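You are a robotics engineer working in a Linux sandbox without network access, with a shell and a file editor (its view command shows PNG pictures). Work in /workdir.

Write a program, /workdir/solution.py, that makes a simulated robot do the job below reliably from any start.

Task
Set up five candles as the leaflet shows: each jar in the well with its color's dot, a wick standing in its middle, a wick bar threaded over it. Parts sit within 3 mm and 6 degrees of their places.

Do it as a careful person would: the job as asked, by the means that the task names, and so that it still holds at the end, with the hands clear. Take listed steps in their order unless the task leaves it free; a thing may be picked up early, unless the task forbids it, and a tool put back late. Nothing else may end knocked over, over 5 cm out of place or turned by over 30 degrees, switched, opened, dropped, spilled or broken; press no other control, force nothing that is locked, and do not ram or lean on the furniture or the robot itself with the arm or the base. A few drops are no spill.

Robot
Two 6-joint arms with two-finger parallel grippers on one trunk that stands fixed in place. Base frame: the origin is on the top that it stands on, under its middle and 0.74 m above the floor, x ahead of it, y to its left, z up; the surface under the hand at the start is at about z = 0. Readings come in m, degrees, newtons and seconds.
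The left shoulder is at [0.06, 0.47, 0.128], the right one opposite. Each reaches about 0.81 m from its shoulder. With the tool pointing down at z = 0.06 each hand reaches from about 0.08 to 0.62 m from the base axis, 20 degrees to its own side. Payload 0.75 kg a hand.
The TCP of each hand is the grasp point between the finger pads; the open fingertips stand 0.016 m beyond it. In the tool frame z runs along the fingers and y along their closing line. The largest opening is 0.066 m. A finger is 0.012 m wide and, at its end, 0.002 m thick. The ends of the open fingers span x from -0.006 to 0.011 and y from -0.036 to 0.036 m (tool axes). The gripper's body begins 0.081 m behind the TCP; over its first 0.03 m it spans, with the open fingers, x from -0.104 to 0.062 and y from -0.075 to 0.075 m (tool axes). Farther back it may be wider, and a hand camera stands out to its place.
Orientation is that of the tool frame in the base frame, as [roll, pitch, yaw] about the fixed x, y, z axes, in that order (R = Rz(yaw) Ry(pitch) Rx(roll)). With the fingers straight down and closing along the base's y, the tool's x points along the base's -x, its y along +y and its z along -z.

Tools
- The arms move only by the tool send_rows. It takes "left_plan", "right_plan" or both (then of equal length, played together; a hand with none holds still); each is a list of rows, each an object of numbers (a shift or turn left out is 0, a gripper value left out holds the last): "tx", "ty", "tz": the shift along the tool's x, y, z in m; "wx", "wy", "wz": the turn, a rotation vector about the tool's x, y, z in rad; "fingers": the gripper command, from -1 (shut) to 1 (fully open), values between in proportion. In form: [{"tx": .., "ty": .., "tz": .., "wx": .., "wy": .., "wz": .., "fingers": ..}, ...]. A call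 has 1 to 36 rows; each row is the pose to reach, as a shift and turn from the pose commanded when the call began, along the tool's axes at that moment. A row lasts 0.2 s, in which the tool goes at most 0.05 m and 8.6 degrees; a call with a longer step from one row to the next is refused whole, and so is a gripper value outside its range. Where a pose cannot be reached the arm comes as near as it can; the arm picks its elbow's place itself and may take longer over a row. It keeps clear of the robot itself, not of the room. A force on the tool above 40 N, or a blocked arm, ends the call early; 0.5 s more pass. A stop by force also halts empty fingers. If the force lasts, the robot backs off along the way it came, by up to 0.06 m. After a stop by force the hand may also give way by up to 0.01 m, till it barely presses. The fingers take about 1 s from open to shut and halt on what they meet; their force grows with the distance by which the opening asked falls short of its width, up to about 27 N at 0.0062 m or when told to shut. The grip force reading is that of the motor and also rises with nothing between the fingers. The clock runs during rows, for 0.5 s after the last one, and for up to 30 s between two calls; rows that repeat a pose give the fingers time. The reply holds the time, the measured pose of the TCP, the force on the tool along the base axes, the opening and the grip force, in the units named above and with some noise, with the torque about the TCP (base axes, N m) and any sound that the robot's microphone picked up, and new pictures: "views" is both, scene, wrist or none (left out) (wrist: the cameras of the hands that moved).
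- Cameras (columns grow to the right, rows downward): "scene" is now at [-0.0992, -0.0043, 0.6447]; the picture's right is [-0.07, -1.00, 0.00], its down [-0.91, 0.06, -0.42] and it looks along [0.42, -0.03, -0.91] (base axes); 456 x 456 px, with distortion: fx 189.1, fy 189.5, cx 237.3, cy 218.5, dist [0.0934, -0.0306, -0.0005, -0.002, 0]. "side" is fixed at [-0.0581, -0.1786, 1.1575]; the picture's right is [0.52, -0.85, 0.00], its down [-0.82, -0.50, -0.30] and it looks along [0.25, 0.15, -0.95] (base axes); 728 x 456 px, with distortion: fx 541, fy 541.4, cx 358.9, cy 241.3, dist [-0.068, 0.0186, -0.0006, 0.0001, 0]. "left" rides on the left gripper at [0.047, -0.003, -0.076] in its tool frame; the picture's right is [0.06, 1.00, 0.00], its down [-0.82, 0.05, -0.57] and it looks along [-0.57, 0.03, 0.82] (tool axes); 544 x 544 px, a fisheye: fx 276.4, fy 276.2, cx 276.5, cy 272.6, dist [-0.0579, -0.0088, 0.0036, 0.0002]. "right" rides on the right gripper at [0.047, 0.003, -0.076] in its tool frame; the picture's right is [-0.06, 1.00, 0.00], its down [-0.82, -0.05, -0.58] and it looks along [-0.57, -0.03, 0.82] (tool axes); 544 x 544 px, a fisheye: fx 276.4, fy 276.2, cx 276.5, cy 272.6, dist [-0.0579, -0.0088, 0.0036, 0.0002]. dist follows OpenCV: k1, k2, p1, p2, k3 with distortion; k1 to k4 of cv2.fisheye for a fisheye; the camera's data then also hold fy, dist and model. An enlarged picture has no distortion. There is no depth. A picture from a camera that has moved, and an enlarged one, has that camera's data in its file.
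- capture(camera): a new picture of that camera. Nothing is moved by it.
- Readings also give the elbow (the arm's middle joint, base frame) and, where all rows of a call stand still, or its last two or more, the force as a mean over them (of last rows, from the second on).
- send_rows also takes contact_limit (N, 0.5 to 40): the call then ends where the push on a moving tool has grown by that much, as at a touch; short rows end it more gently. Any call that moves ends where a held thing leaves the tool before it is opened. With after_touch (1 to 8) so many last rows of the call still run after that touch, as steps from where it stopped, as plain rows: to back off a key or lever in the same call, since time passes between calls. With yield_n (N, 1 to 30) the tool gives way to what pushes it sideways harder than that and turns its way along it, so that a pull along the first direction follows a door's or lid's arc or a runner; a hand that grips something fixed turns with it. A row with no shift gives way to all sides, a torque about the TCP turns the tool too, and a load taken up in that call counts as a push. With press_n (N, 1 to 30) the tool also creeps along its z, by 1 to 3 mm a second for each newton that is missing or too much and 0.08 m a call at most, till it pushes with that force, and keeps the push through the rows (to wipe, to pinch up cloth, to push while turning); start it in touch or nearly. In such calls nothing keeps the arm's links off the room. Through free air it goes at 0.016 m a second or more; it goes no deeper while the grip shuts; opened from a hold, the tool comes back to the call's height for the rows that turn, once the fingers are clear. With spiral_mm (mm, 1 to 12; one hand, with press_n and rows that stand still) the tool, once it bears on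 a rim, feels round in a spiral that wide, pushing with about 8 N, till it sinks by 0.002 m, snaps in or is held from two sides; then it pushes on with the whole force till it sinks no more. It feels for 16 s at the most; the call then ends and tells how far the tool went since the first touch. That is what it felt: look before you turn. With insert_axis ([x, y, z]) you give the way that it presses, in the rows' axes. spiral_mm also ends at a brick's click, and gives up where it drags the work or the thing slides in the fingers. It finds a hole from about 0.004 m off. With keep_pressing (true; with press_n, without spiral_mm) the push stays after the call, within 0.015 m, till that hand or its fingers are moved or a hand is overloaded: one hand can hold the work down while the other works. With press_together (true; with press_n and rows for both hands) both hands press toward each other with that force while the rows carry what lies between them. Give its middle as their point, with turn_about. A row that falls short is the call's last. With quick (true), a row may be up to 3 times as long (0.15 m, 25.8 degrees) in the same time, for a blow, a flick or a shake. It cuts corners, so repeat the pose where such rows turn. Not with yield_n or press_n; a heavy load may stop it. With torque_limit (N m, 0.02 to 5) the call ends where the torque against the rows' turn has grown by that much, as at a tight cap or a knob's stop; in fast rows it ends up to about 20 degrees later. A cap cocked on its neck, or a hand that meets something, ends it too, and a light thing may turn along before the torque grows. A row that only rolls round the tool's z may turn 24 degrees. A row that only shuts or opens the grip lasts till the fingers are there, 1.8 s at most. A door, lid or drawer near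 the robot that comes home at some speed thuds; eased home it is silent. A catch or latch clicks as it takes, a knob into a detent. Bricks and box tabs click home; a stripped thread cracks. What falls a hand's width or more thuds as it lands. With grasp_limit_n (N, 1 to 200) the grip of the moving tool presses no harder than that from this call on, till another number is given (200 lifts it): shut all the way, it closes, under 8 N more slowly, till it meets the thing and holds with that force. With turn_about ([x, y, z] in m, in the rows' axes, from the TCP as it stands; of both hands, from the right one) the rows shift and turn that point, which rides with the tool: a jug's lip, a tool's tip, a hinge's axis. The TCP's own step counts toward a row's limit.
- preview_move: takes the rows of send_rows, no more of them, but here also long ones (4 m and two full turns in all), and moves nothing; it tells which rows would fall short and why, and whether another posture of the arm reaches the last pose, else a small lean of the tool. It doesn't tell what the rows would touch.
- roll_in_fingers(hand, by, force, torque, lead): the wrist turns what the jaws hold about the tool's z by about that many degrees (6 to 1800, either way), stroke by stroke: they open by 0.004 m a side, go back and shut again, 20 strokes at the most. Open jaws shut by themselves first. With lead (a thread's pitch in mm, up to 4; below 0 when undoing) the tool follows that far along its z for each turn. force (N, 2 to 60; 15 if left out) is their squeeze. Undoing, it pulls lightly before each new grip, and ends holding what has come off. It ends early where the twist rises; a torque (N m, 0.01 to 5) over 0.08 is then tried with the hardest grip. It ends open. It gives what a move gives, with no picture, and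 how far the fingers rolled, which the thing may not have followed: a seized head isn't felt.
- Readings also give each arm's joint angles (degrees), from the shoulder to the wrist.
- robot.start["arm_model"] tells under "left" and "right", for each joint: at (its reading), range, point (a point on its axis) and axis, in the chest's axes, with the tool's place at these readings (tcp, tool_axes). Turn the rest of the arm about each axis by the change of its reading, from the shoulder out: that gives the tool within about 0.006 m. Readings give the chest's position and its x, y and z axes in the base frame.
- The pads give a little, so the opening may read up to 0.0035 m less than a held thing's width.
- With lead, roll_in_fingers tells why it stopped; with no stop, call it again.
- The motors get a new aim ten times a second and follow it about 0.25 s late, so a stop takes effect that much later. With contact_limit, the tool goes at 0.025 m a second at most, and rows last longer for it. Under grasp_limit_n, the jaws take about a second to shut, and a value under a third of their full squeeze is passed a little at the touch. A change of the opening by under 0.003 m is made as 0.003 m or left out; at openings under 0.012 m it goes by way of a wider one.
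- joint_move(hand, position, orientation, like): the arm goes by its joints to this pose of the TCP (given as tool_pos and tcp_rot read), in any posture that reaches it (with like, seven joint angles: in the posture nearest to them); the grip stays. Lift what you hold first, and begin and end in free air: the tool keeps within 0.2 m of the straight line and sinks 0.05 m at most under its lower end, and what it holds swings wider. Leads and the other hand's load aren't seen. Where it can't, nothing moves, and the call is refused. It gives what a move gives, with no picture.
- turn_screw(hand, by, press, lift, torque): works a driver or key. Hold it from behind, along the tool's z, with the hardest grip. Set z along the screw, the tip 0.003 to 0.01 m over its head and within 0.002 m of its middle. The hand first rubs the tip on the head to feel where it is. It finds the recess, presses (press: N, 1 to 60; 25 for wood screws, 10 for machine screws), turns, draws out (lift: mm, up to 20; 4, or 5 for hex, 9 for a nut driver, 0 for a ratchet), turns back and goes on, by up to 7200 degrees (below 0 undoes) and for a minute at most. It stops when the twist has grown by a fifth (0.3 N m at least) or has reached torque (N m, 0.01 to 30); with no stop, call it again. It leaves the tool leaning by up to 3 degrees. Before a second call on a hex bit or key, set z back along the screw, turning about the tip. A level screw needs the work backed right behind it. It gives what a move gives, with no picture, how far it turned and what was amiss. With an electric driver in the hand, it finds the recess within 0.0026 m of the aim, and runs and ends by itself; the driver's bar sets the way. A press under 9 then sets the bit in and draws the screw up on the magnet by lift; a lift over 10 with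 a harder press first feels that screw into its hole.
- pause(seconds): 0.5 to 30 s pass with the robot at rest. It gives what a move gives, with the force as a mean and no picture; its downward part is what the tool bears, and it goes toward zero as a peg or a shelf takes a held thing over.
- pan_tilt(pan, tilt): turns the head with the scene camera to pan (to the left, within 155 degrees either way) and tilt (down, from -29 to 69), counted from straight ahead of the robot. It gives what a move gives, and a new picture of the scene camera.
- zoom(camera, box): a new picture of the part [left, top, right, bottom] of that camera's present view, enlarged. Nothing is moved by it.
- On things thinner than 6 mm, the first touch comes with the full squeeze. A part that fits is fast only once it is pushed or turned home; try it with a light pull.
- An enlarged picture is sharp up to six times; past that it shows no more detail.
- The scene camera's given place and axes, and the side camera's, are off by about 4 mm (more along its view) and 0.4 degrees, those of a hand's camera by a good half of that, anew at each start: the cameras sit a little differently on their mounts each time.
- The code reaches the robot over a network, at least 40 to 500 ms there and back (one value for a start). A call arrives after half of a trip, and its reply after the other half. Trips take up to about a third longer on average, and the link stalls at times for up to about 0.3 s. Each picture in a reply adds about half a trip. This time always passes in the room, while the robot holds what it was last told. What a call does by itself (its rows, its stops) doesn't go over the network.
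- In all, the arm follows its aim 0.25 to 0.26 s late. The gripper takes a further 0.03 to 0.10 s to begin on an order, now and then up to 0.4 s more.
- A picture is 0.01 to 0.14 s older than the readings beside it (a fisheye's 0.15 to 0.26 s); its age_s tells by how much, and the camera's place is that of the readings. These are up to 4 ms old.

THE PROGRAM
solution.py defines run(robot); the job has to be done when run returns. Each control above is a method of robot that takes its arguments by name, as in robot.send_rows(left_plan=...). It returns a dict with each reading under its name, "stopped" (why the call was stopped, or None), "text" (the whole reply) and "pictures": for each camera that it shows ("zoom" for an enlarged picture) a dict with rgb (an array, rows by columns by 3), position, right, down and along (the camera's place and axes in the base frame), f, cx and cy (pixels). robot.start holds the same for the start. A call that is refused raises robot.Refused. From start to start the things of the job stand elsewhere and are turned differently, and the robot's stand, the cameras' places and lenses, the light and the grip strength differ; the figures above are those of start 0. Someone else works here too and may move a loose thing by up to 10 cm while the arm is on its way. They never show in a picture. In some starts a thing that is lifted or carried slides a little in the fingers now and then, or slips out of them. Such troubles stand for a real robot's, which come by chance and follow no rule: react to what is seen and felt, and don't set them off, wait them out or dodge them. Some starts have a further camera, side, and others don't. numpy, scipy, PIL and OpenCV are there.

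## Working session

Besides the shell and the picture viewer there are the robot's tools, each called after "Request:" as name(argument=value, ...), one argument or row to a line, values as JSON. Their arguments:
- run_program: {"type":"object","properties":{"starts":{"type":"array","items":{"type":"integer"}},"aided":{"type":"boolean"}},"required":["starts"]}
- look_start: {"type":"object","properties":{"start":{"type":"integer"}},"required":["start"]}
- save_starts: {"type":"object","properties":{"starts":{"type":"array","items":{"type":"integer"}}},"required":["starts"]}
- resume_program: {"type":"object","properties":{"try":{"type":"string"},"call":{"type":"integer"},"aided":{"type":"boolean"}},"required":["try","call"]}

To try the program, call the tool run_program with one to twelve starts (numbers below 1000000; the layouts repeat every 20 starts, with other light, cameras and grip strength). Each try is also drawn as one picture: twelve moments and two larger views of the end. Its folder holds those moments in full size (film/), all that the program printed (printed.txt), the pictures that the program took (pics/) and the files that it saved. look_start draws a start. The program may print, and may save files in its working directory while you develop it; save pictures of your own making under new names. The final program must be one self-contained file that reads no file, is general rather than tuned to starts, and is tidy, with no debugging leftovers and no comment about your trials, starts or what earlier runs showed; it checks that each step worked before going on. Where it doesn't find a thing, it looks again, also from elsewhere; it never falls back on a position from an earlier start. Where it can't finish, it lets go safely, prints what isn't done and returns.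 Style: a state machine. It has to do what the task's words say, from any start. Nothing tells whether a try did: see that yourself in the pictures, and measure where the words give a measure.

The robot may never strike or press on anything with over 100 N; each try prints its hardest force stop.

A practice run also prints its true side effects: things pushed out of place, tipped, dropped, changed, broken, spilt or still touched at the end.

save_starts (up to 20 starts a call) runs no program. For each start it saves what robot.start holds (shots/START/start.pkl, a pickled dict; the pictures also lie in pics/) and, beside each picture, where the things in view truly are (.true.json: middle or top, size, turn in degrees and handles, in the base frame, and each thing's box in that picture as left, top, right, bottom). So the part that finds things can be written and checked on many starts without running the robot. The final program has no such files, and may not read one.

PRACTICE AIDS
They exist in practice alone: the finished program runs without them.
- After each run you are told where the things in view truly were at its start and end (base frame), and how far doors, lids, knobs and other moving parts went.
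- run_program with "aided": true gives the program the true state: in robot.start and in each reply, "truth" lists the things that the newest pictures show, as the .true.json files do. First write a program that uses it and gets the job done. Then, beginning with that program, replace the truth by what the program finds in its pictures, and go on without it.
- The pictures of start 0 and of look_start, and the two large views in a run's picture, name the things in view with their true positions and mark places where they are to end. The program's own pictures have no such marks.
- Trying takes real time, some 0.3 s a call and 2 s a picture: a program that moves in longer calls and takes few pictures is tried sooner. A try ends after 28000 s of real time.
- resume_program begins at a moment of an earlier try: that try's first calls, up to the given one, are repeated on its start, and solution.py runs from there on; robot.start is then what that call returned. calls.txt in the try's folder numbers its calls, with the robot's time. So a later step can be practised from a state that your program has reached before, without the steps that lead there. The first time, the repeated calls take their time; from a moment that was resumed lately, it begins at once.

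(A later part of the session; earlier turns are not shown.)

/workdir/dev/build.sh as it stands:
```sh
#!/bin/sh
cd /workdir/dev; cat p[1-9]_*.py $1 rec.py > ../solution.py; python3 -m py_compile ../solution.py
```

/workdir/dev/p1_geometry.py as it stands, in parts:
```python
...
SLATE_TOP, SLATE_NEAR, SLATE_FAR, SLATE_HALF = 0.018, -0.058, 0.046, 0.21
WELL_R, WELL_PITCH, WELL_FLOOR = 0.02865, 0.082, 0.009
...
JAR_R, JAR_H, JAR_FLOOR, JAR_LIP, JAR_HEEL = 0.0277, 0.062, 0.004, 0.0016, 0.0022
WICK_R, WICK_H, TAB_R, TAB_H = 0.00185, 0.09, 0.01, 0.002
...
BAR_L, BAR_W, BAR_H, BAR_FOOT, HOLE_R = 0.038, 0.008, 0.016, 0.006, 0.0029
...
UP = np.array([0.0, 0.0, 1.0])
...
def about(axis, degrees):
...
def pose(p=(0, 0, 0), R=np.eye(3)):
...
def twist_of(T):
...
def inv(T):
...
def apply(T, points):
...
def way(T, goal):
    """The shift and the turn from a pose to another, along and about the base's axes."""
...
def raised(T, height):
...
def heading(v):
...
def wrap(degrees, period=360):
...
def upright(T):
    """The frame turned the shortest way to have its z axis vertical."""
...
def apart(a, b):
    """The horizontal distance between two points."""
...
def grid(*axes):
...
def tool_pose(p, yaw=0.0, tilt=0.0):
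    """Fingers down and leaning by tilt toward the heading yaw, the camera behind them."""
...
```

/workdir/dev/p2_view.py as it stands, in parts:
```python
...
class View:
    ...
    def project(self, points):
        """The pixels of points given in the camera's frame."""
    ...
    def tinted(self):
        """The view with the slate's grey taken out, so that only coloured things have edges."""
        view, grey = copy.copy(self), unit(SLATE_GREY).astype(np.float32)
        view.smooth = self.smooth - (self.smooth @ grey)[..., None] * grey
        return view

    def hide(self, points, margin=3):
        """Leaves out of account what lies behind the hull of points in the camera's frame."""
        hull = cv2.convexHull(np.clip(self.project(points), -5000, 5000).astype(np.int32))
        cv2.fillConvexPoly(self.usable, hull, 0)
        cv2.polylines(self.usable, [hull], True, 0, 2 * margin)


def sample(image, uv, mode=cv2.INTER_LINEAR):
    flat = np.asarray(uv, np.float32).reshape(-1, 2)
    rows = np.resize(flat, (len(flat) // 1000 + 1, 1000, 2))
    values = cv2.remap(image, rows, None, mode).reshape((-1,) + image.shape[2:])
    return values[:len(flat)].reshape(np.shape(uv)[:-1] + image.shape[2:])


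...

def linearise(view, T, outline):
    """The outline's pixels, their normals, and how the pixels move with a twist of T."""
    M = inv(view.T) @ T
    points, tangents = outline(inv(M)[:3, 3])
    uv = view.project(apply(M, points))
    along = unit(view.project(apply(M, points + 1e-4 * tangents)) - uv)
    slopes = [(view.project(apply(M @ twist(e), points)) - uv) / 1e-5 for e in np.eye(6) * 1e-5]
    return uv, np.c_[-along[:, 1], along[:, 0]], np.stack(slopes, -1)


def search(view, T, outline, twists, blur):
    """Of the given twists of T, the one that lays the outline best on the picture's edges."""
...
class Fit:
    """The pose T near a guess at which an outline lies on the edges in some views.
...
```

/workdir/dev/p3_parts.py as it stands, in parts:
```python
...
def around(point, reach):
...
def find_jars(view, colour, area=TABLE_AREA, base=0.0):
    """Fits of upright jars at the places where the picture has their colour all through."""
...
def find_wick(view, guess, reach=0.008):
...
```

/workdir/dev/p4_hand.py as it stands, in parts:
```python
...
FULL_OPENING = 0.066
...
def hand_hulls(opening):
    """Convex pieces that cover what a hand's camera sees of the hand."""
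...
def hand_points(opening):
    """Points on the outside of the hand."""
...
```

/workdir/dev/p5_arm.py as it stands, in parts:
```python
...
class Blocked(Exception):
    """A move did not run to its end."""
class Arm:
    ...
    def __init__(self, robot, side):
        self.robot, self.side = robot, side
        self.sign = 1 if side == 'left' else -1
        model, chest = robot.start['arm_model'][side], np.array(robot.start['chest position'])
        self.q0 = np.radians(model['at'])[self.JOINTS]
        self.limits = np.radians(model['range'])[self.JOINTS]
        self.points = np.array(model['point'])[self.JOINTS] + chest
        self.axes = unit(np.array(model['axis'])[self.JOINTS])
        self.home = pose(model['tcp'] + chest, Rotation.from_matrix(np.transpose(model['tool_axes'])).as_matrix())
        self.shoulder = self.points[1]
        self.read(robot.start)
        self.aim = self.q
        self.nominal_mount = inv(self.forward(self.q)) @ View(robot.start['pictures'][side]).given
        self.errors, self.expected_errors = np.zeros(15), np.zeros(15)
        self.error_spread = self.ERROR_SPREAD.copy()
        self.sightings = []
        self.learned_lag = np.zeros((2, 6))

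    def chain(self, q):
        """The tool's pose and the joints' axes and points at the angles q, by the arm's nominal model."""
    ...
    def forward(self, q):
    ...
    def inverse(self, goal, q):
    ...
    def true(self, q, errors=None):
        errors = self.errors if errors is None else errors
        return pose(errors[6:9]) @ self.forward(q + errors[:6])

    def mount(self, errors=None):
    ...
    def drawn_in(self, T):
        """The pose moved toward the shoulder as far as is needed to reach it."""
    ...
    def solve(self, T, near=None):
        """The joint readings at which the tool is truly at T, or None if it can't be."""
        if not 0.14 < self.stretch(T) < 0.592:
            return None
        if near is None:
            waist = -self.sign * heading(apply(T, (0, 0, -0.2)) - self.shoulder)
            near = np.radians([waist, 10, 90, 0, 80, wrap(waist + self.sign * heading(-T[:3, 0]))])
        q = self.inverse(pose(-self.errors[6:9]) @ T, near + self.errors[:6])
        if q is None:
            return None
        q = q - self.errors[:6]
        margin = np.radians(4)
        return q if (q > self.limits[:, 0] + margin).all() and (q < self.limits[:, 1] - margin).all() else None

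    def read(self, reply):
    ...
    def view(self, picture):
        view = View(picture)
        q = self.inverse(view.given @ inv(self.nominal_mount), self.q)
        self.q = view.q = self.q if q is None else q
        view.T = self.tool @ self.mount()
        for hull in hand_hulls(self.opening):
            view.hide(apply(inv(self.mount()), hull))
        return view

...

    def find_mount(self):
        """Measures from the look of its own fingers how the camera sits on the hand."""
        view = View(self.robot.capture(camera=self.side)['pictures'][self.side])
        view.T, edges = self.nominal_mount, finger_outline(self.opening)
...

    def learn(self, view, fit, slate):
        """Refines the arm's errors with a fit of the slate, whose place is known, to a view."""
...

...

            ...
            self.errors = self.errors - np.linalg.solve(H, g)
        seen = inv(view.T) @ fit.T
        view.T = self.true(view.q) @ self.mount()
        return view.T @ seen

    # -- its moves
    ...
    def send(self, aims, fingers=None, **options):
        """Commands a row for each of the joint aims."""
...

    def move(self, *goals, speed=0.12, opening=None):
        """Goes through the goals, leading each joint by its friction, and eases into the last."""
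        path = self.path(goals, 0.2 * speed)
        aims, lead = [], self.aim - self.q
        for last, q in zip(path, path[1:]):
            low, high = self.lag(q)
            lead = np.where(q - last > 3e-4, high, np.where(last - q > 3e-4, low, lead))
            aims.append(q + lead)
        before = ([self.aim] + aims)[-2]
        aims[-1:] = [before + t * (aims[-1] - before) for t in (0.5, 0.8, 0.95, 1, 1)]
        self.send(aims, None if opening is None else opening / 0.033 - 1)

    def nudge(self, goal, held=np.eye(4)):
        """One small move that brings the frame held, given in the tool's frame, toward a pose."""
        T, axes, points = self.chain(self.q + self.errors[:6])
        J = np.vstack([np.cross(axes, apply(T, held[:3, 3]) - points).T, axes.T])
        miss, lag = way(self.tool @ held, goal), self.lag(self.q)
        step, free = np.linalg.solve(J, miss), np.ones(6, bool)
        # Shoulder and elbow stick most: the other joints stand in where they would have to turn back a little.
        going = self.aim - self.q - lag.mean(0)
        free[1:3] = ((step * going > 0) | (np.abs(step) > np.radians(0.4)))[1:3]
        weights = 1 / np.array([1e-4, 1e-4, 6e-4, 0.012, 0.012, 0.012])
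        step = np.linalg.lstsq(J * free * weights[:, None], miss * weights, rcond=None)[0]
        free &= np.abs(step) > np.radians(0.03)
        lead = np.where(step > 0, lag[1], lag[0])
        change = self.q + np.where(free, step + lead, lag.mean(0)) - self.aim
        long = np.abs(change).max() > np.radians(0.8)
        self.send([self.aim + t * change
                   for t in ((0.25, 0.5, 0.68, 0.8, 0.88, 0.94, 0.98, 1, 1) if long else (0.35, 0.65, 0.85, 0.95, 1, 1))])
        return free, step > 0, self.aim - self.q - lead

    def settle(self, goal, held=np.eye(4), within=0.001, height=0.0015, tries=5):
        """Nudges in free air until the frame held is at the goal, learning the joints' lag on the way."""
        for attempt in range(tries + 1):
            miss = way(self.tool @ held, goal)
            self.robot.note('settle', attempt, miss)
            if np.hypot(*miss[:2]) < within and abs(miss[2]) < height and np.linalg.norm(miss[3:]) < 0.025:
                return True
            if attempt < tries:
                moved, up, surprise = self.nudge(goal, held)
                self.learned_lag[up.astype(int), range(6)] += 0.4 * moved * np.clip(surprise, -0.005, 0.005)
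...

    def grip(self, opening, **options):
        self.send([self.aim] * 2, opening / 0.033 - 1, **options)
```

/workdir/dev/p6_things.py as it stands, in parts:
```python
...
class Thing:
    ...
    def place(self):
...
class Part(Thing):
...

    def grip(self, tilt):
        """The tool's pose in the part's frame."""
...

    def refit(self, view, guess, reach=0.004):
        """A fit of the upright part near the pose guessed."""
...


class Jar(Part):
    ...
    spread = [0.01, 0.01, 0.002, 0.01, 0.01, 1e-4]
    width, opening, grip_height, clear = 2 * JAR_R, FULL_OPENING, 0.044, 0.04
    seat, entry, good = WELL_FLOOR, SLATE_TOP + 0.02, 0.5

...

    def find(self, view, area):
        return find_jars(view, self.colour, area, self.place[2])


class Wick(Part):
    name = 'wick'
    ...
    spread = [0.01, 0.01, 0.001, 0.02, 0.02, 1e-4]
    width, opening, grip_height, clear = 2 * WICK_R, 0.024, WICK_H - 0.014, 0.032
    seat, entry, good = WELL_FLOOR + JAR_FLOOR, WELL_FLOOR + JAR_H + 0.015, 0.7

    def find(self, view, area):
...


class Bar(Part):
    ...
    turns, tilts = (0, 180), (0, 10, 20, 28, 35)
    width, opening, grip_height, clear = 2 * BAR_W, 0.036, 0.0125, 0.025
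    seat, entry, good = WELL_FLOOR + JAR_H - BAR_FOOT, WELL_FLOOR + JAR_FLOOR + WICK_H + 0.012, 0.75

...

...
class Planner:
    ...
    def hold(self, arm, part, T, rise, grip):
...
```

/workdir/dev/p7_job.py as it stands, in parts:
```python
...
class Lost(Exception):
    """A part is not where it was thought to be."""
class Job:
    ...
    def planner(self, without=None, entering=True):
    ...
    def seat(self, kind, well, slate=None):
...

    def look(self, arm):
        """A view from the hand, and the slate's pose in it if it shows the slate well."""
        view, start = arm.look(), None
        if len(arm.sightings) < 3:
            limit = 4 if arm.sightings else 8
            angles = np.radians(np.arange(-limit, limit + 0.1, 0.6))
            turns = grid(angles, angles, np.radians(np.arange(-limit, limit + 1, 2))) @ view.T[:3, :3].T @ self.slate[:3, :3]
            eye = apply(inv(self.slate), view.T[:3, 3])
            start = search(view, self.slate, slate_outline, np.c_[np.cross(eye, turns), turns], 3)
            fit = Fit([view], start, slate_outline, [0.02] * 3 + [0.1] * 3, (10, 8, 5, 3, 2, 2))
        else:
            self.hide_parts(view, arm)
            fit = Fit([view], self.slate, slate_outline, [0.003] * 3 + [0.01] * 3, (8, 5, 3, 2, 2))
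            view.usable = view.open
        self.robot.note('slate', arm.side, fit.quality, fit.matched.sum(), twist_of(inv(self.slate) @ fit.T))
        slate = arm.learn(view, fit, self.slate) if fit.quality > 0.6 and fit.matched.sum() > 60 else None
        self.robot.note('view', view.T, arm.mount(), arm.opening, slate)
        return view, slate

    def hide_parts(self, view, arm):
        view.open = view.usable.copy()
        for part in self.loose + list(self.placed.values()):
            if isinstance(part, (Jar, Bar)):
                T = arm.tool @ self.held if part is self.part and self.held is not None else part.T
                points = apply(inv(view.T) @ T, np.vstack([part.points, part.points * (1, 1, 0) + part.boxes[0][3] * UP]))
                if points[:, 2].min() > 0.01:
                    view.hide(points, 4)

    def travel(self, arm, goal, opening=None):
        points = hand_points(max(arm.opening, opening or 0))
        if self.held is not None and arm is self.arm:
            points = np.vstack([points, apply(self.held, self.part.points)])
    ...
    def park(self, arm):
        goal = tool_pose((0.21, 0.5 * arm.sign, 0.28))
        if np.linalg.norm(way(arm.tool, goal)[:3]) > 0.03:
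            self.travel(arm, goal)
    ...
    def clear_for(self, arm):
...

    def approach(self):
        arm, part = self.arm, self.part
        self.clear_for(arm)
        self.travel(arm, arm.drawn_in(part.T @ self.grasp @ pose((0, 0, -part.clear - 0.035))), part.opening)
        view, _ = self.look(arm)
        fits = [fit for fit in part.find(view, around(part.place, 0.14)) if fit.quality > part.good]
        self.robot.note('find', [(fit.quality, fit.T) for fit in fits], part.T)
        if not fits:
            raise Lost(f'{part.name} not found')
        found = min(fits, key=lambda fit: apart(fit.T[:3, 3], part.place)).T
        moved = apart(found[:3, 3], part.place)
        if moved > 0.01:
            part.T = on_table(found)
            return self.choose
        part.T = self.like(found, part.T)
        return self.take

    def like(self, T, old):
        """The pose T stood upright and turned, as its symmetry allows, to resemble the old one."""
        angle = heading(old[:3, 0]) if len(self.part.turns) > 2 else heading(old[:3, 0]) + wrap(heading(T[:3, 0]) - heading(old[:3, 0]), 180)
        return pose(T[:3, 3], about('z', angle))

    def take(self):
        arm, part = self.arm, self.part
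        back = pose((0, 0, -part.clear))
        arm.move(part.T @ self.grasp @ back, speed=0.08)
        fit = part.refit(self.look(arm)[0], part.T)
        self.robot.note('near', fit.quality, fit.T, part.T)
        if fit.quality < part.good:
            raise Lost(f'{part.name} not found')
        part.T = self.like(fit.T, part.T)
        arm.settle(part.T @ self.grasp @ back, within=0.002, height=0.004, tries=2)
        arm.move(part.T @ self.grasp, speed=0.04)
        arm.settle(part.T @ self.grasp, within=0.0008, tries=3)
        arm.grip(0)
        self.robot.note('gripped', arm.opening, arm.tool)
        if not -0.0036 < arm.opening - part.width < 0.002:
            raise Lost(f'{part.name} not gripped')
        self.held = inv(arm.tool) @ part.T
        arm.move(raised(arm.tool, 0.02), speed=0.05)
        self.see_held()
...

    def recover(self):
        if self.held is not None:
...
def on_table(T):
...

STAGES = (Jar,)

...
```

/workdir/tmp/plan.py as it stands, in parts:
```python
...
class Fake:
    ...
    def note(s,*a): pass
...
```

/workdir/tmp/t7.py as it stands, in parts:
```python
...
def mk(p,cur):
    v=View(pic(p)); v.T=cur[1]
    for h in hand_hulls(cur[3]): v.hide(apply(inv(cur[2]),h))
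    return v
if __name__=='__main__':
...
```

```bash
cd /workdir && python3 - <<'E'
s=open('dev/p5_arm.py').read()
a=s.index('    def move(self, *goals'); b=s.index('    def grip(self')
s=s[:a]+'''    def move(self, *goals, speed=0.12, opening=None):
        """Goes through the goals, leading each joint by its friction, and eases into the last."""
        path = self.path(goals, 0.2 * speed)
        aims, lead = [], self.aim - self.q
        for last, q in zip(path, path[1:]):
            low, high = self.lag(q)
            lead = np.where(q - last > 3e-4, high, np.where(last - q > 3e-4, low, lead))
            aims.append(q + lead)
        before = ([self.aim] + aims)[-2]
        aims[-1:] = [before + t * (aims[-1] - before) for t in (0.5, 0.8, 0.95, 1, 1)]
        self.send(aims, None if opening is None else opening / 0.033 - 1)
        return path[-1] - path[-2], lead

    def learn_lag(self, step, lead):
        """Takes to heart how far the joints that made a step in free air are behind their aims."""
        surprise = np.clip(self.aim - self.q - lead, -0.006, 0.006)
        self.learned_lag[(step > 0).astype(int), range(6)] += 0.35 * (np.abs(step) > 3e-4) * surprise

    def levers(self, point):
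        """How a point on the tool moves with each joint."""
        T, axes, points = self.chain(self.q + self.errors[:6])
        return np.cross(axes, apply(T, point) - points).T

    def step(self, step, shares=(0.5, 1, 1)):
        """Turns some joints by a little, and lets the others rest in the middle of their friction."""
        lag = self.lag(self.q)
        lead = np.where(step > 0, lag[1], lag[0])
        rest = np.where([0, 1, 1, 0, 0, 0], self.q + lag.mean(0), self.aim)
        change = np.where(step != 0, self.q + step + lead, rest) - self.aim
        self.send([self.aim + share * change for share in shares])
        return step, lead

    def sink(self, depth, point):
        """Lowers a point on the tool by the shoulder alone, which strays least."""
        self.step(np.eye(6)[1] * depth / -self.levers(point)[2, 1], (0.3, 0.55, 0.75, 0.9, 1, 1, 1))

    def miss(self, goal, held, above):
        """The way from the frame held to a pose; from above, the way that will be left after sinking."""
        miss = way(self.tool @ held, goal)
        if above:
            arc = self.levers(held[:3, 3])[:, 1]
            miss[:3] += above * UP - arc * (1, 1, 0) * miss[2] / arc[2]
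        return miss

    def settle(self, goal, held=np.eye(4), above=0.0, within=0.001, height=0.002, tries=8):
        """Brings the frame held, given in the tool's frame, to a pose or so far above it, in free air."""
        for attempt in range(tries + 1):
            miss = self.miss(goal, held, above)
            self.robot.note('settle', attempt, miss)
            aside, level = np.hypot(*miss[:2]), abs(miss[2]) < height and np.linalg.norm(miss[3:]) < 0.03
            if level and aside < within:
                return True
            if attempt == tries:
                return False
            if level and aside < 0.004:
                levers, step = self.levers(held[:3, 3])[:2], np.zeros(6)
                step[[0, 4]] = np.linalg.solve(levers[:, [0, 4]], miss[:2])
                self.learn_lag(*self.step(step * (np.linalg.norm(levers * step, axis=0) > 0.0003)))
            else:
                T = pose(apply(self.tool, held[:3, 3]) + miss[:3], goal[:3, :3]) @ inv(held)
                self.learn_lag(*self.move(*([raised(T, 0.009)] if miss[2] > -0.005 else []), T, speed=0.03))

'''+s[b:]
s=s.replace('''        for hull in hand_hulls(self.opening):
            view.hide(apply(inv(self.mount()), hull))
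        return view''','''        return view''')
s=s.replace('''    def find_mount(self):''','''    def past_hand(self, view):
        """The view without what the hand hides."""
        return view.without([apply(self.tool, hull) for hull in hand_hulls(self.opening)])

    def find_mount(self):''')
open('dev/p5_arm.py','w').write(s)

s=open('dev/p2_view.py').read()
a=s.index('    def hide(self'); b=s.index('def sample(')
s=s[:a]+'''    def without(self, bodies, margin=3):
        """The view that leaves out of account what lies behind the hulls of some sets of points."""
        view = copy.copy(self)
        view.usable = self.usable.copy()
        for points in bodies:
            points = apply(inv(self.T), points)
            if points[:, 2].max() > 0.01:
                hull = cv2.convexHull(np.clip(self.project(points), -5000, 5000).astype(np.int32))
                cv2.fillConvexPoly(view.usable, hull, 0)
                cv2.polylines(view.usable, [hull], True, 0, 2 * margin)
        return view


'''+s[b:]
s=s.replace('''def linearise(view''','''def seen_from(origin, outline):
    """An outline in a frame that is shifted to the origin given."""
    def shifted(eye):
        points, tangents = outline(eye + origin)
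        return points - origin, tangents
    return shifted


def linearise(view''')
open('dev/p2_view.py','w').write(s)

s=open('dev/p6_things.py').read()
s=s.replace('''    def refit(self, view, guess, reach=0.004):''','''    def body(self, T):
        return apply(T, np.vstack([self.points, self.points * (1, 1, 0) + self.boxes[0][3] * UP]))

    def in_hand(self, view, guess):
        """A fit of the part between the pads, where it can slide and swing, and its pose."""
        origin = self.grip_height * UP
        outline, guess = seen_from(origin, self.outline), guess @ pose(origin)
        fit = Fit([view], guess, outline, self.play, (3, 2, 2))
        slides = grid(np.arange(-0.004, 0.0041, 0.001) * self.play[0] / 0.003, [0], np.arange(-0.01, 0.0041, 0.0005),
                      [0], np.arange(-0.12, 0.121, 0.015), [0])
        other = Fit([view], guess, outline, self.play, (4, 3, 2, 2), search(view, guess, outline, slides, 1.2))
        fit = other if other.quality > fit.quality + 0.03 else fit
        return fit, fit.T @ pose(-origin)

    def refit(self, view, guess, reach=0.004):''')
s=s.replace('''    width, opening, grip_height, clear = 2 * JAR_R''','''    play = [0.003, 0.001, 0.003, 0.01, 0.04, 1e-4]
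    width, opening, grip_height, clear = 2 * JAR_R''')
s=s.replace('''    width, opening, grip_height, clear = 2 * WICK_R''','''    play = [0.0004, 0.001, 0.003, 0.02, 0.05, 1e-4]
    width, opening, grip_height, clear = 2 * WICK_R''')
s=s.replace('''    width, opening, grip_height, clear = 2 * BAR_W''','''    play = [0.003, 0.001, 0.002, 0.03, 0.05, 0.03]
    width, opening, grip_height, clear = 2 * BAR_W''')
s=s.replace('''    def find(self, view, area):
        return find_jars(view, self.colour, area, self.place[2])''','''    def find(self, view, area):
        return find_jars(view, self.colour, area, self.place[2])

    def in_hand(self, view, guess):
        return super().in_hand(view.tinted(), guess)''')
s=s.replace('''    def grip(self, tilt):''','''    def grip(self, tilt):''')
open('dev/p6_things.py','w').write(s)

s=open('dev/p7_job.py').read()
a=s.index('    def look(self, arm)'); b=s.index('    def travel(')
s=s[:a]+'''    def look(self, arm):
        """A view from the hand, placed in the world by the slate if it shows the slate well.

        With it comes the pose at which a thing in the world's frame has to be met by this arm.
        """
        view = arm.look()
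        parts = [part.body(arm.tool @ self.held if part is self.part and self.held is not None else part.T)
                 for part in self.loose + list(self.placed.values()) if not isinstance(part, Wick)]
        bare = arm.past_hand(view).without(parts, 4)
        if len(arm.sightings) < 3:
            limit = 4 if arm.sightings else 8
            angles = np.radians(np.arange(-limit, limit + 0.1, 0.6))
            turns = grid(angles, angles, np.radians(np.arange(-limit, limit + 1, 2))) @ view.T[:3, :3].T @ self.slate[:3, :3]
            eye = apply(inv(self.slate), view.T[:3, 3])
            start = search(bare, self.slate, slate_outline, np.c_[np.cross(eye, turns), turns], 3)
            fit = Fit([bare], start, slate_outline, [0.02] * 3 + [0.1] * 3, (10, 8, 5, 3, 2, 2))
        else:
            fit = Fit([bare], self.slate, slate_outline, [0.002] * 3 + [0.006] * 3, (8, 5, 3, 2, 2))
        self.robot.note('slate', arm.side, fit.quality, fit.matched.sum(), twist_of(inv(self.slate) @ fit.T))
        arm.drift = np.eye(4)
        if fit.quality > 0.45 and fit.matched.sum() > 50:
            arm.drift = self.slate @ inv(arm.learn(view, fit, self.slate))
            view.T = arm.tool @ arm.mount()
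        self.robot.note('view', view.T, arm.mount(), arm.opening, arm.drift)
        return view

'''+s[b:]
s=s.replace('''        """A view from the hand, placed in the world by the slate if it shows the slate well.

        With it comes the pose at which a thing in the world's frame has to be met by this arm.
        """''','''        """A view from the hand. Where it shows the slate well, the arm is placed in the world by that."""''')
s=s.replace('''        view = arm.look()
        parts''','''        arm.drift = np.eye(4)
        view = arm.look()
        parts''').replace('''        arm.drift = np.eye(4)
        if fit.quality > 0.45''','''        if fit.quality > 0.45''')
a=s.index('    def approach(self)'); b=s.index('    def recover(')
s=s[:a]+'''    def approach(self):
        arm, part = self.arm, self.part
        self.clear_for(arm)
        self.travel(arm, arm.drawn_in(part.T @ self.grasp @ pose((0, 0, -part.clear - 0.035))), part.opening)
        fits = [fit for fit in part.find(arm.past_hand(self.look(arm)), around(part.place, 0.14)) if fit.quality > part.good]
        self.robot.note('find', [(fit.quality, fit.T) for fit in fits], part.T)
        if not fits:
            raise Lost(f'{part.name} not found')
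        found = min(fits, key=lambda fit: apart(fit.T[:3, 3], part.place)).T
        moved = apart(found[:3, 3], part.place)
        if moved > 0.01:
            part.T = on_table(found)
            return self.choose
        part.T = self.like(found, part.T)
        return self.take

    def like(self, T, old):
        """The pose T stood upright and turned, as its symmetry allows, to resemble the old one."""
        angle = heading(old[:3, 0]) if len(self.part.turns) > 2 else heading(old[:3, 0]) + wrap(heading(T[:3, 0]) - heading(old[:3, 0]), 180)
        return pose(T[:3, 3], about('z', angle))

    def take(self):
        arm, part = self.arm, self.part
        back = pose((0, 0, -part.clear))
        arm.move(part.T @ self.grasp @ back, speed=0.08)
        fit = part.refit(arm.past_hand(self.look(arm)), part.T)
        self.robot.note('near', fit.quality, fit.T, part.T)
        if fit.quality < part.good:
            raise Lost(f'{part.name} not found')
        part.T = self.like(fit.T, part.T)
        arm.settle(part.T @ self.grasp @ back, within=0.002, height=0.008, tries=2)
        arm.learn_lag(*arm.move(part.T @ self.grasp, speed=0.04))
        arm.settle(part.T @ self.grasp, within=0.001, height=0.0015, tries=5)
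        arm.grip(0)
        self.robot.note('gripped', arm.opening, arm.tool)
        if not -0.0036 < arm.opening - part.width < 0.002:
            raise Lost(f'{part.name} not gripped')
        facing = pose(part.place, about('z', heading(-arm.tool[:3, 1]) - 90 + 180))
        self.held = inv(arm.tool) @ facing
        self.held[1, 3] = 0
        arm.move(raised(arm.tool, 0.02), speed=0.05)
        self.see_held()
        return self.carry

    def see_held(self):
        """Measures how the part lies in the hand."""
        arm, part = self.arm, self.part
        view = self.look(arm)
        guess = arm.tool @ self.held
        fit, T = part.in_hand(view, guess)
        self.robot.note('held', fit.quality, T, guess, arm.opening)
        if fit.quality < 0.45 or arm.opening < part.width - 0.0036:
            raise Lost(f'{part.name} not in the hand')
        self.held = inv(arm.tool) @ T
        return view

    def carry(self):
        arm, part = self.arm, self.part
        goal, rise = (self.seat(part, self.well), part.entry - part.seat) if self.spot is None else (self.spot, 0.02)
        tool = self.planner(part).hold(arm, part, goal, rise, inv(self.held))[1]
        if tool is None:
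            raise Blocked('no way')
        self.target = tool @ self.held
        self.travel(arm, raised(tool, rise))
        return self.put_down if self.spot is not None else {Jar: self.insert_jar, Wick: self.insert_wick, Bar: self.thread_bar}[type(part)]

    def put_down(self):
        arm = self.arm
        self.see_held()
        arm.move(raised(self.target, 0.004) @ inv(self.held), speed=0.04)
        arm.move(raised(self.target, -0.002) @ inv(self.held), speed=0.015)
        self.let_go()
        return self.choose

    def let_go(self):
        arm, part = self.arm, self.part
        part.T, self.held = upright(arm.tool @ self.held), None
        arm.grip(part.opening)
        arm.move(arm.drawn_in(arm.tool @ pose((0, 0, -part.clear - 0.01))), speed=0.06)

    def align(self, goal, above, within, point=np.eye(4)):
        """Brings a point of the held part above a goal, from where it will sink right onto that."""
        arm = self.arm
        for _ in range(4):
            arm.settle(goal, self.held @ point, above, within)
            self.see_held()
            miss = arm.miss(goal, self.held @ point, above)
            self.robot.note('align', miss)
            if np.hypot(*miss[:2]) < 1.3 * within and abs(miss[2]) < 0.0025:
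                break

    def height(self):
        """How far the held part is above its seat."""
        return (self.arm.tool @ self.held)[2, 3] - self.target[2, 3]

    def insert_jar(self):
        arm, depth = self.arm, SLATE_TOP - WELL_FLOOR
        self.see_held()
        for _ in range(4):
            self.align(raised(self.target, depth - 0.001), 0.0045, 0.0007)
            arm.sink(self.height() - depth + 0.004, self.held[:3, 3])
            self.robot.note('down', 0, way(self.target, arm.tool @ self.held), arm.aim - arm.q)
            arm.move(raised(self.target, -0.004) @ inv(self.held), speed=0.015)
            self.robot.note('down', 1, way(self.target, arm.tool @ self.held), arm.aim - arm.q)
            self.see_held()
            if self.height() < 0.003:
                break
            arm.move(raised(self.target, depth + 0.012) @ inv(self.held), speed=0.04)
        self.let_go()
        return self.check

    def insert_wick(self):
        arm = self.arm
        self.see_held()
        self.target[:2, 3] = self.placed[Jar, self.well].place[:2]
        arm.move(raised(self.target, 0.02) @ inv(self.held), speed=0.05)
        self.see_held()
        self.align(self.target, 0.004, 0.0007)
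        arm.sink(self.height() + 0.001, self.held[:3, 3])
        self.robot.note('down', 0, way(self.target, arm.tool @ self.held), arm.aim - arm.q)
        self.see_held()
        self.let_go()
        return self.check

    def thread_bar(self):
        arm, wick = self.arm, self.placed[Wick, self.well]
        under = pose(BAR_FOOT * UP)
        rise = Bar.entry - Bar.seat
        arm.move(raised(self.target, rise) @ pose((0.03, 0.022, 0)) @ inv(self.held), speed=0.06)
        view = self.see_held()
        fit = find_wick(arm.past_hand(view).without([self.part.body(arm.tool @ self.held)]), wick.T, 0.003)
        tip = apply(fit.T, WICK_H * UP)
        self.robot.note('tip', fit.quality, tip - apply(wick.T, WICK_H * UP), fit.T)
        goal = pose(tip - 0.001 * UP, self.target[:3, :3])
        arm.move(raised(goal, 0.014) @ inv(self.held @ under), speed=0.05)
        for _ in range(4):
            self.align(goal, 0.0045, 0.0007, under)
            arm.sink((arm.tool @ self.held @ under)[2, 3] - goal[2, 3] + 0.006, (self.held @ under)[:3, 3])
            self.robot.note('down', 0, way(goal, arm.tool @ self.held @ under), arm.aim - arm.q)
            self.see_held()
            if (arm.tool @ self.held @ under)[2, 3] < goal[2, 3] - 0.002:
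                break
        self.target[:2, 3] = self.placed[Jar, self.well].place[:2]
        arm.move(raised(self.target, 0.01) @ inv(self.held), speed=0.02)
        arm.settle(raised(self.target, BAR_FOOT), self.held, 0.003, 0.001, tries=4)
        arm.move(raised(self.target, -0.002) @ inv(self.held), speed=0.015)
        self.robot.note('down', 1, way(self.target, arm.tool @ self.held), arm.aim - arm.q)
        self.see_held()
        self.let_go()
        return self.check

    def check(self):
        arm, part = self.arm, self.part
        view = arm.past_hand(self.look(arm))
        goal = self.seat(part, self.well)
        fit = Fit([view.tinted() if isinstance(part, Jar) else view], goal, part.outline,
                  [0.003, 0.003, 0.002, 0.03, 0.03, part.spread[5]], (8, 6, 4, 3, 2, 2))
        self.robot.note('check', fit.quality, way(goal, fit.T))
        part.T = pose((*fit.T[:2, 3], goal[2, 3]), goal[:3, :3])
        self.loose.remove(part)
        self.placed[type(part), self.well] = part
        return self.choose

'''+s[b:]
s=s.replace("STAGES = (Jar,)","STAGES = (Jar, Wick, Bar)")
s=s.replace("about('z', heading(-arm.tool[:3, 1]) - 90 + 180)","about('z', heading(arm.tool[:3, 1]) - 90)")
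s=s.replace('''            goal = tool_pose((0.21, 0.5 * arm.sign, 0.28))
            arm.move(raised(arm.tool, max(0.28 - arm.tool[2, 3], 0)), goal, opening=FULL_OPENING)''','''            goal = tool_pose((0.21, 0.5 * arm.sign, 0.28))
            arm.move(arm.drawn_in(raised(arm.tool, max(0.28 - arm.tool[2, 3], 0))), goal, opening=FULL_OPENING)''')
open('dev/p7_job.py','w').write(s)

s=open('dev/p5_arm.py').read()
s=s.replace('''        self.sightings = []
''','''        self.sightings, self.drift = [], np.eye(4)
''')
s=s.replace('''        errors = self.errors if errors is None else errors
        return pose(errors[6:9]) @ self.forward(q + errors[:6])''','''        if errors is None:
            return self.drift @ self.true(q, self.errors)
        return pose(errors[6:9]) @ self.forward(q + errors[:6])''')
s=s.replace("q = self.inverse(pose(-self.errors[6:9]) @ T, near","q = self.inverse(pose(-self.errors[6:9]) @ inv(self.drift) @ T, near")
s=s.replace('''        seen = inv(view.T) @ fit.T
        view.T = self.true(view.q) @ self.mount()
        return view.T @ seen
''','''        return self.true(view.q) @ self.mount() @ self.sightings[-1][1]
''')
open('dev/p5_arm.py','w').write(s)
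s=open('dev/p7_job.py').read()
s=s.replace('''        points = hand_points(max(arm.opening, opening or 0))
''','''        arm.drift, points = np.eye(4), hand_points(max(arm.opening, opening or 0))
''')
open('dev/p7_job.py','w').write(s)
s=open('tmp/t7.py').read()
s=s.replace("    for h in hand_hulls(cur[3]): v.hide(apply(inv(cur[2]),h))\n    return v","    return v.without([apply(cur[1]@inv(cur[2]),h) for h in hand_hulls(cur[3])])")
open('tmp/t7.py','w').write(s)
E
sh dev/build.sh; cd tmp; timeout 200 python3 plan.py 0
```

```text
0 1 rR20/9 yR10/9 gL0/15 bL20/15 pL10*/9 pR10/17 wL20/19 wR10/19 wR0/19 wR0/19 wR0/19 bL0/14 bL0/14 bR0/16 bL10*/4 bR0/14 bL20*/4 bR0/14 23s
```

Request:
run_program(
  starts=[0,4],
  aided=true,
)

```text
start 0: the program ran to its end; ended at 446 s after 254 calls; force stops 1, the hardest at 43 N; side effects: wick jar4 is still touched; picture: runs/020_start0/film.png
truly, at the start (base frame, m): red candle jar middle [0.394, -0.389, 0.031], turned 82.0 degrees; waxed wick middle [0.314, -0.097, 0.051], turned -86.0 degrees; wick bar middle [0.412, -0.128, 0.008], turned -133.0 degrees; yellow candle jar middle [0.334, -0.512, 0.031], turned 169.0 degrees; waxed wick middle [0.317, -0.137, 0.051], turned -86.0 degrees; wick bar middle [0.022, 0.228, 0.008], turned 32.0 degrees; green candle jar middle [0.16, 0.364, 0.031], turned -16.0 degrees; waxed wick middle [0.32, -0.177, 0.051], turned -86.0 degrees; wick bar middle [0.304, 0.117, 0.008], turned 100.0 degrees; blue candle jar middle [0.253, 0.213, 0.031], turned -61.0 degrees; waxed wick middle [0.323, -0.216, 0.051], turned -86.0 degrees; wick bar middle [0.379, 0.242, 0.008], turned 27.0 degrees; purple candle jar middle [0.437, 0.342, 0.031], turned 29.0 degrees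; waxed wick middle [0.326, -0.256, 0.051], turned -86.0 degrees; wick bar middle [0.403, 0.029, 0.008], turned -59.0 degrees; leaflet middle [0.553, -0.418, 0.133], turned -92.0 degrees
truly, at the end (base frame, m): red candle jar middle [0.21, 0.115, 0.04], turned 142.0 degrees; waxed wick middle [0.314, -0.097, 0.051], turned -86.0 degrees; wick bar middle [0.412, -0.128, 0.008], turned -133.0 degrees; yellow candle jar middle [0.21, 0.033, 0.04], turned -65.0 degrees; waxed wick middle [0.317, -0.137, 0.051], turned -86.0 degrees; wick bar middle [0.022, 0.228, 0.008], turned 32.0 degrees; green candle jar middle [0.211, -0.05, 0.04], turned -16.0 degrees; waxed wick middle [0.32, -0.177, 0.051], turned -86.0 degrees; wick bar middle [0.304, 0.117, 0.008], turned 100.0 degrees; blue candle jar middle [0.21, -0.132, 0.04], turned -90.0 degrees; waxed wick middle [0.323, -0.216, 0.051], turned -86.0 degrees; wick bar middle [0.379, 0.242, 0.008], turned 27.0 degrees; purple candle jar middle [0.212, -0.212, 0.049], turned -15.0 degrees; waxed wick middle [0.326, -0.256, 0.051], turned -86.0 degrees; wick bar middle [0.403, 0.029, 0.008], turned -59.0 degrees; wick holder middle [0.32, -0.177, 0.006], turned -86.0 degrees
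take: yellow jar not found
insert_jar: stopped in row 10 (right hand): the force on the tool passed its limit at 43 N (the readings are from after the stop); the commanded pose is now the measured one

start 4: the program ran to its end; ended at 246 s after 141 calls; force stops 0; side effects: none; picture: runs/020_start4/film.png
truly, at the start (base frame, m): red candle jar middle [0.241, -0.466, 0.031], turned -97.0 degrees; waxed wick middle [0.421, -0.275, 0.051], turned -98.0 degrees; wick bar middle [0.437, -0.054, 0.008], turned -4.0 degrees; yellow candle jar middle [0.316, -0.585, 0.031], turned 100.0 degrees; waxed wick middle [0.416, -0.314, 0.051], turned -98.0 degrees; wick bar middle [0.234, 0.119, 0.008], turned -29.0 degrees; green candle jar middle [0.13, 0.122, 0.031], turned 96.0 degrees; waxed wick middle [0.41, -0.354, 0.051], turned -98.0 degrees; wick bar middle [0.283, 0.205, 0.008], turned -162.0 degrees; blue candle jar middle [0.334, 0.105, 0.031], turned 160.0 degrees; waxed wick middle [0.404, -0.394, 0.051], turned -98.0 degrees; wick bar middle [0.388, -0.142, 0.008], turned 67.0 degrees; purple candle jar middle [0.394, 0.217, 0.031], turned 111.0 degrees; waxed wick middle [0.398, -0.433, 0.051], turned -98.0 degrees; wick bar middle [0.341, -0.153, 0.008], turned 89.0 degrees; leaflet middle [0.576, -0.438, 0.133], turned -92.0 degrees
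truly, at the end (base frame, m): red candle jar middle [0.26, -0.035, 0.04], turned -38.0 degrees; waxed wick middle [0.421, -0.275, 0.051], turned -98.0 degrees; wick bar middle [0.437, -0.054, 0.008], turned -4.0 degrees; yellow candle jar middle [0.26, -0.117, 0.04], turned -167.0 degrees; waxed wick middle [0.416, -0.314, 0.051], turned -98.0 degrees; wick bar middle [0.205, 0.169, 0.008], turned -19.0 degrees; green candle jar middle [0.26, -0.199, 0.04], turned 65.0 degrees; waxed wick middle [0.41, -0.354, 0.051], turned -98.0 degrees; wick bar middle [0.283, 0.205, 0.008], turned -162.0 degrees; blue candle jar middle [0.26, -0.281, 0.04], turned 145.0 degrees; waxed wick middle [0.404, -0.394, 0.051], turned -98.0 degrees; wick bar middle [0.388, -0.142, 0.008], turned 67.0 degrees; purple candle jar middle [0.307, 0.152, 0.031], turned 75.0 degrees; waxed wick middle [0.398, -0.433, 0.051], turned -98.0 degrees; wick bar middle [0.341, -0.153, 0.008], turned 89.0 degrees; red mosaic tile middle [0.257, 0.4, 0.008], turned -65.0 degrees
carry: stopped in row 9 (left hand): the held thing left the tool; the commanded pose is now the measured one
```

```bash
cd /workdir; ls; ls dev tmp runs | head -120; wc -l dev/*.py
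```

```text
__pycache__
dev
pics
runs
shots
solution.py
start0
tmp
dev:
arm0.py
base.py
build.sh
g.py
kin.py
p1_geometry.py
p2_view.py
p3_parts.py
p4_hand.py
p5_arm.py
p6_things.py
p7_job.py
rec.py
v0.py
x_exp.py
x_ramp.py

runs:
002_start3
003_start0
004_start0
005_start0
005_start1
005_start19
006_start0
006_start1
006_start12
006_start19
006_start6
006_start8
007_start0
007_start1
008_start0
009_start0
010_start0
011_start0
012_start3
013_start0
013_start10
013_start13
013_start17
013_start19
013_start2
013_start4
013_start7
014_start0
014_start4
014_start7
015_start4
016_start4
017_start4
018_start10
019_start10
020_start0
020_start4

tmp:
a.png
b.png
ds.py
dv.py
jl.py
m1.py
m10.py
m11.py
m2.py
m3.py
m4.py
m5.py
m6.py
m7.py
m8.py
m9.py
mont.py
plan.py
plot.py
pnp.pkl
sc0.png
sc1.png
sc2.png
sc3.png
show.py
t1.py
t10.py
t11.py
t12.py
t13.py
t14.py
t15.py
t2.py
t3.py
t4.py
t5.py
t6.py
t7.py
t8.py
t9.py
truth.py
util.py
   58 dev/arm0.py
   49 dev/base.py
   27 dev/g.py
   57 dev/kin.py
  114 dev/p1_geometry.py
  211 dev/p2_view.py
  160 dev/p3_parts.py
   38 dev/p4_hand.py
  266 dev/p5_arm.py
  186 dev/p6_things.py
  385 dev/p7_job.py
   22 dev/rec.py
  124 dev/v0.py
   51 dev/x_exp.py
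   27 dev/x_ramp.py
 1775 total
```

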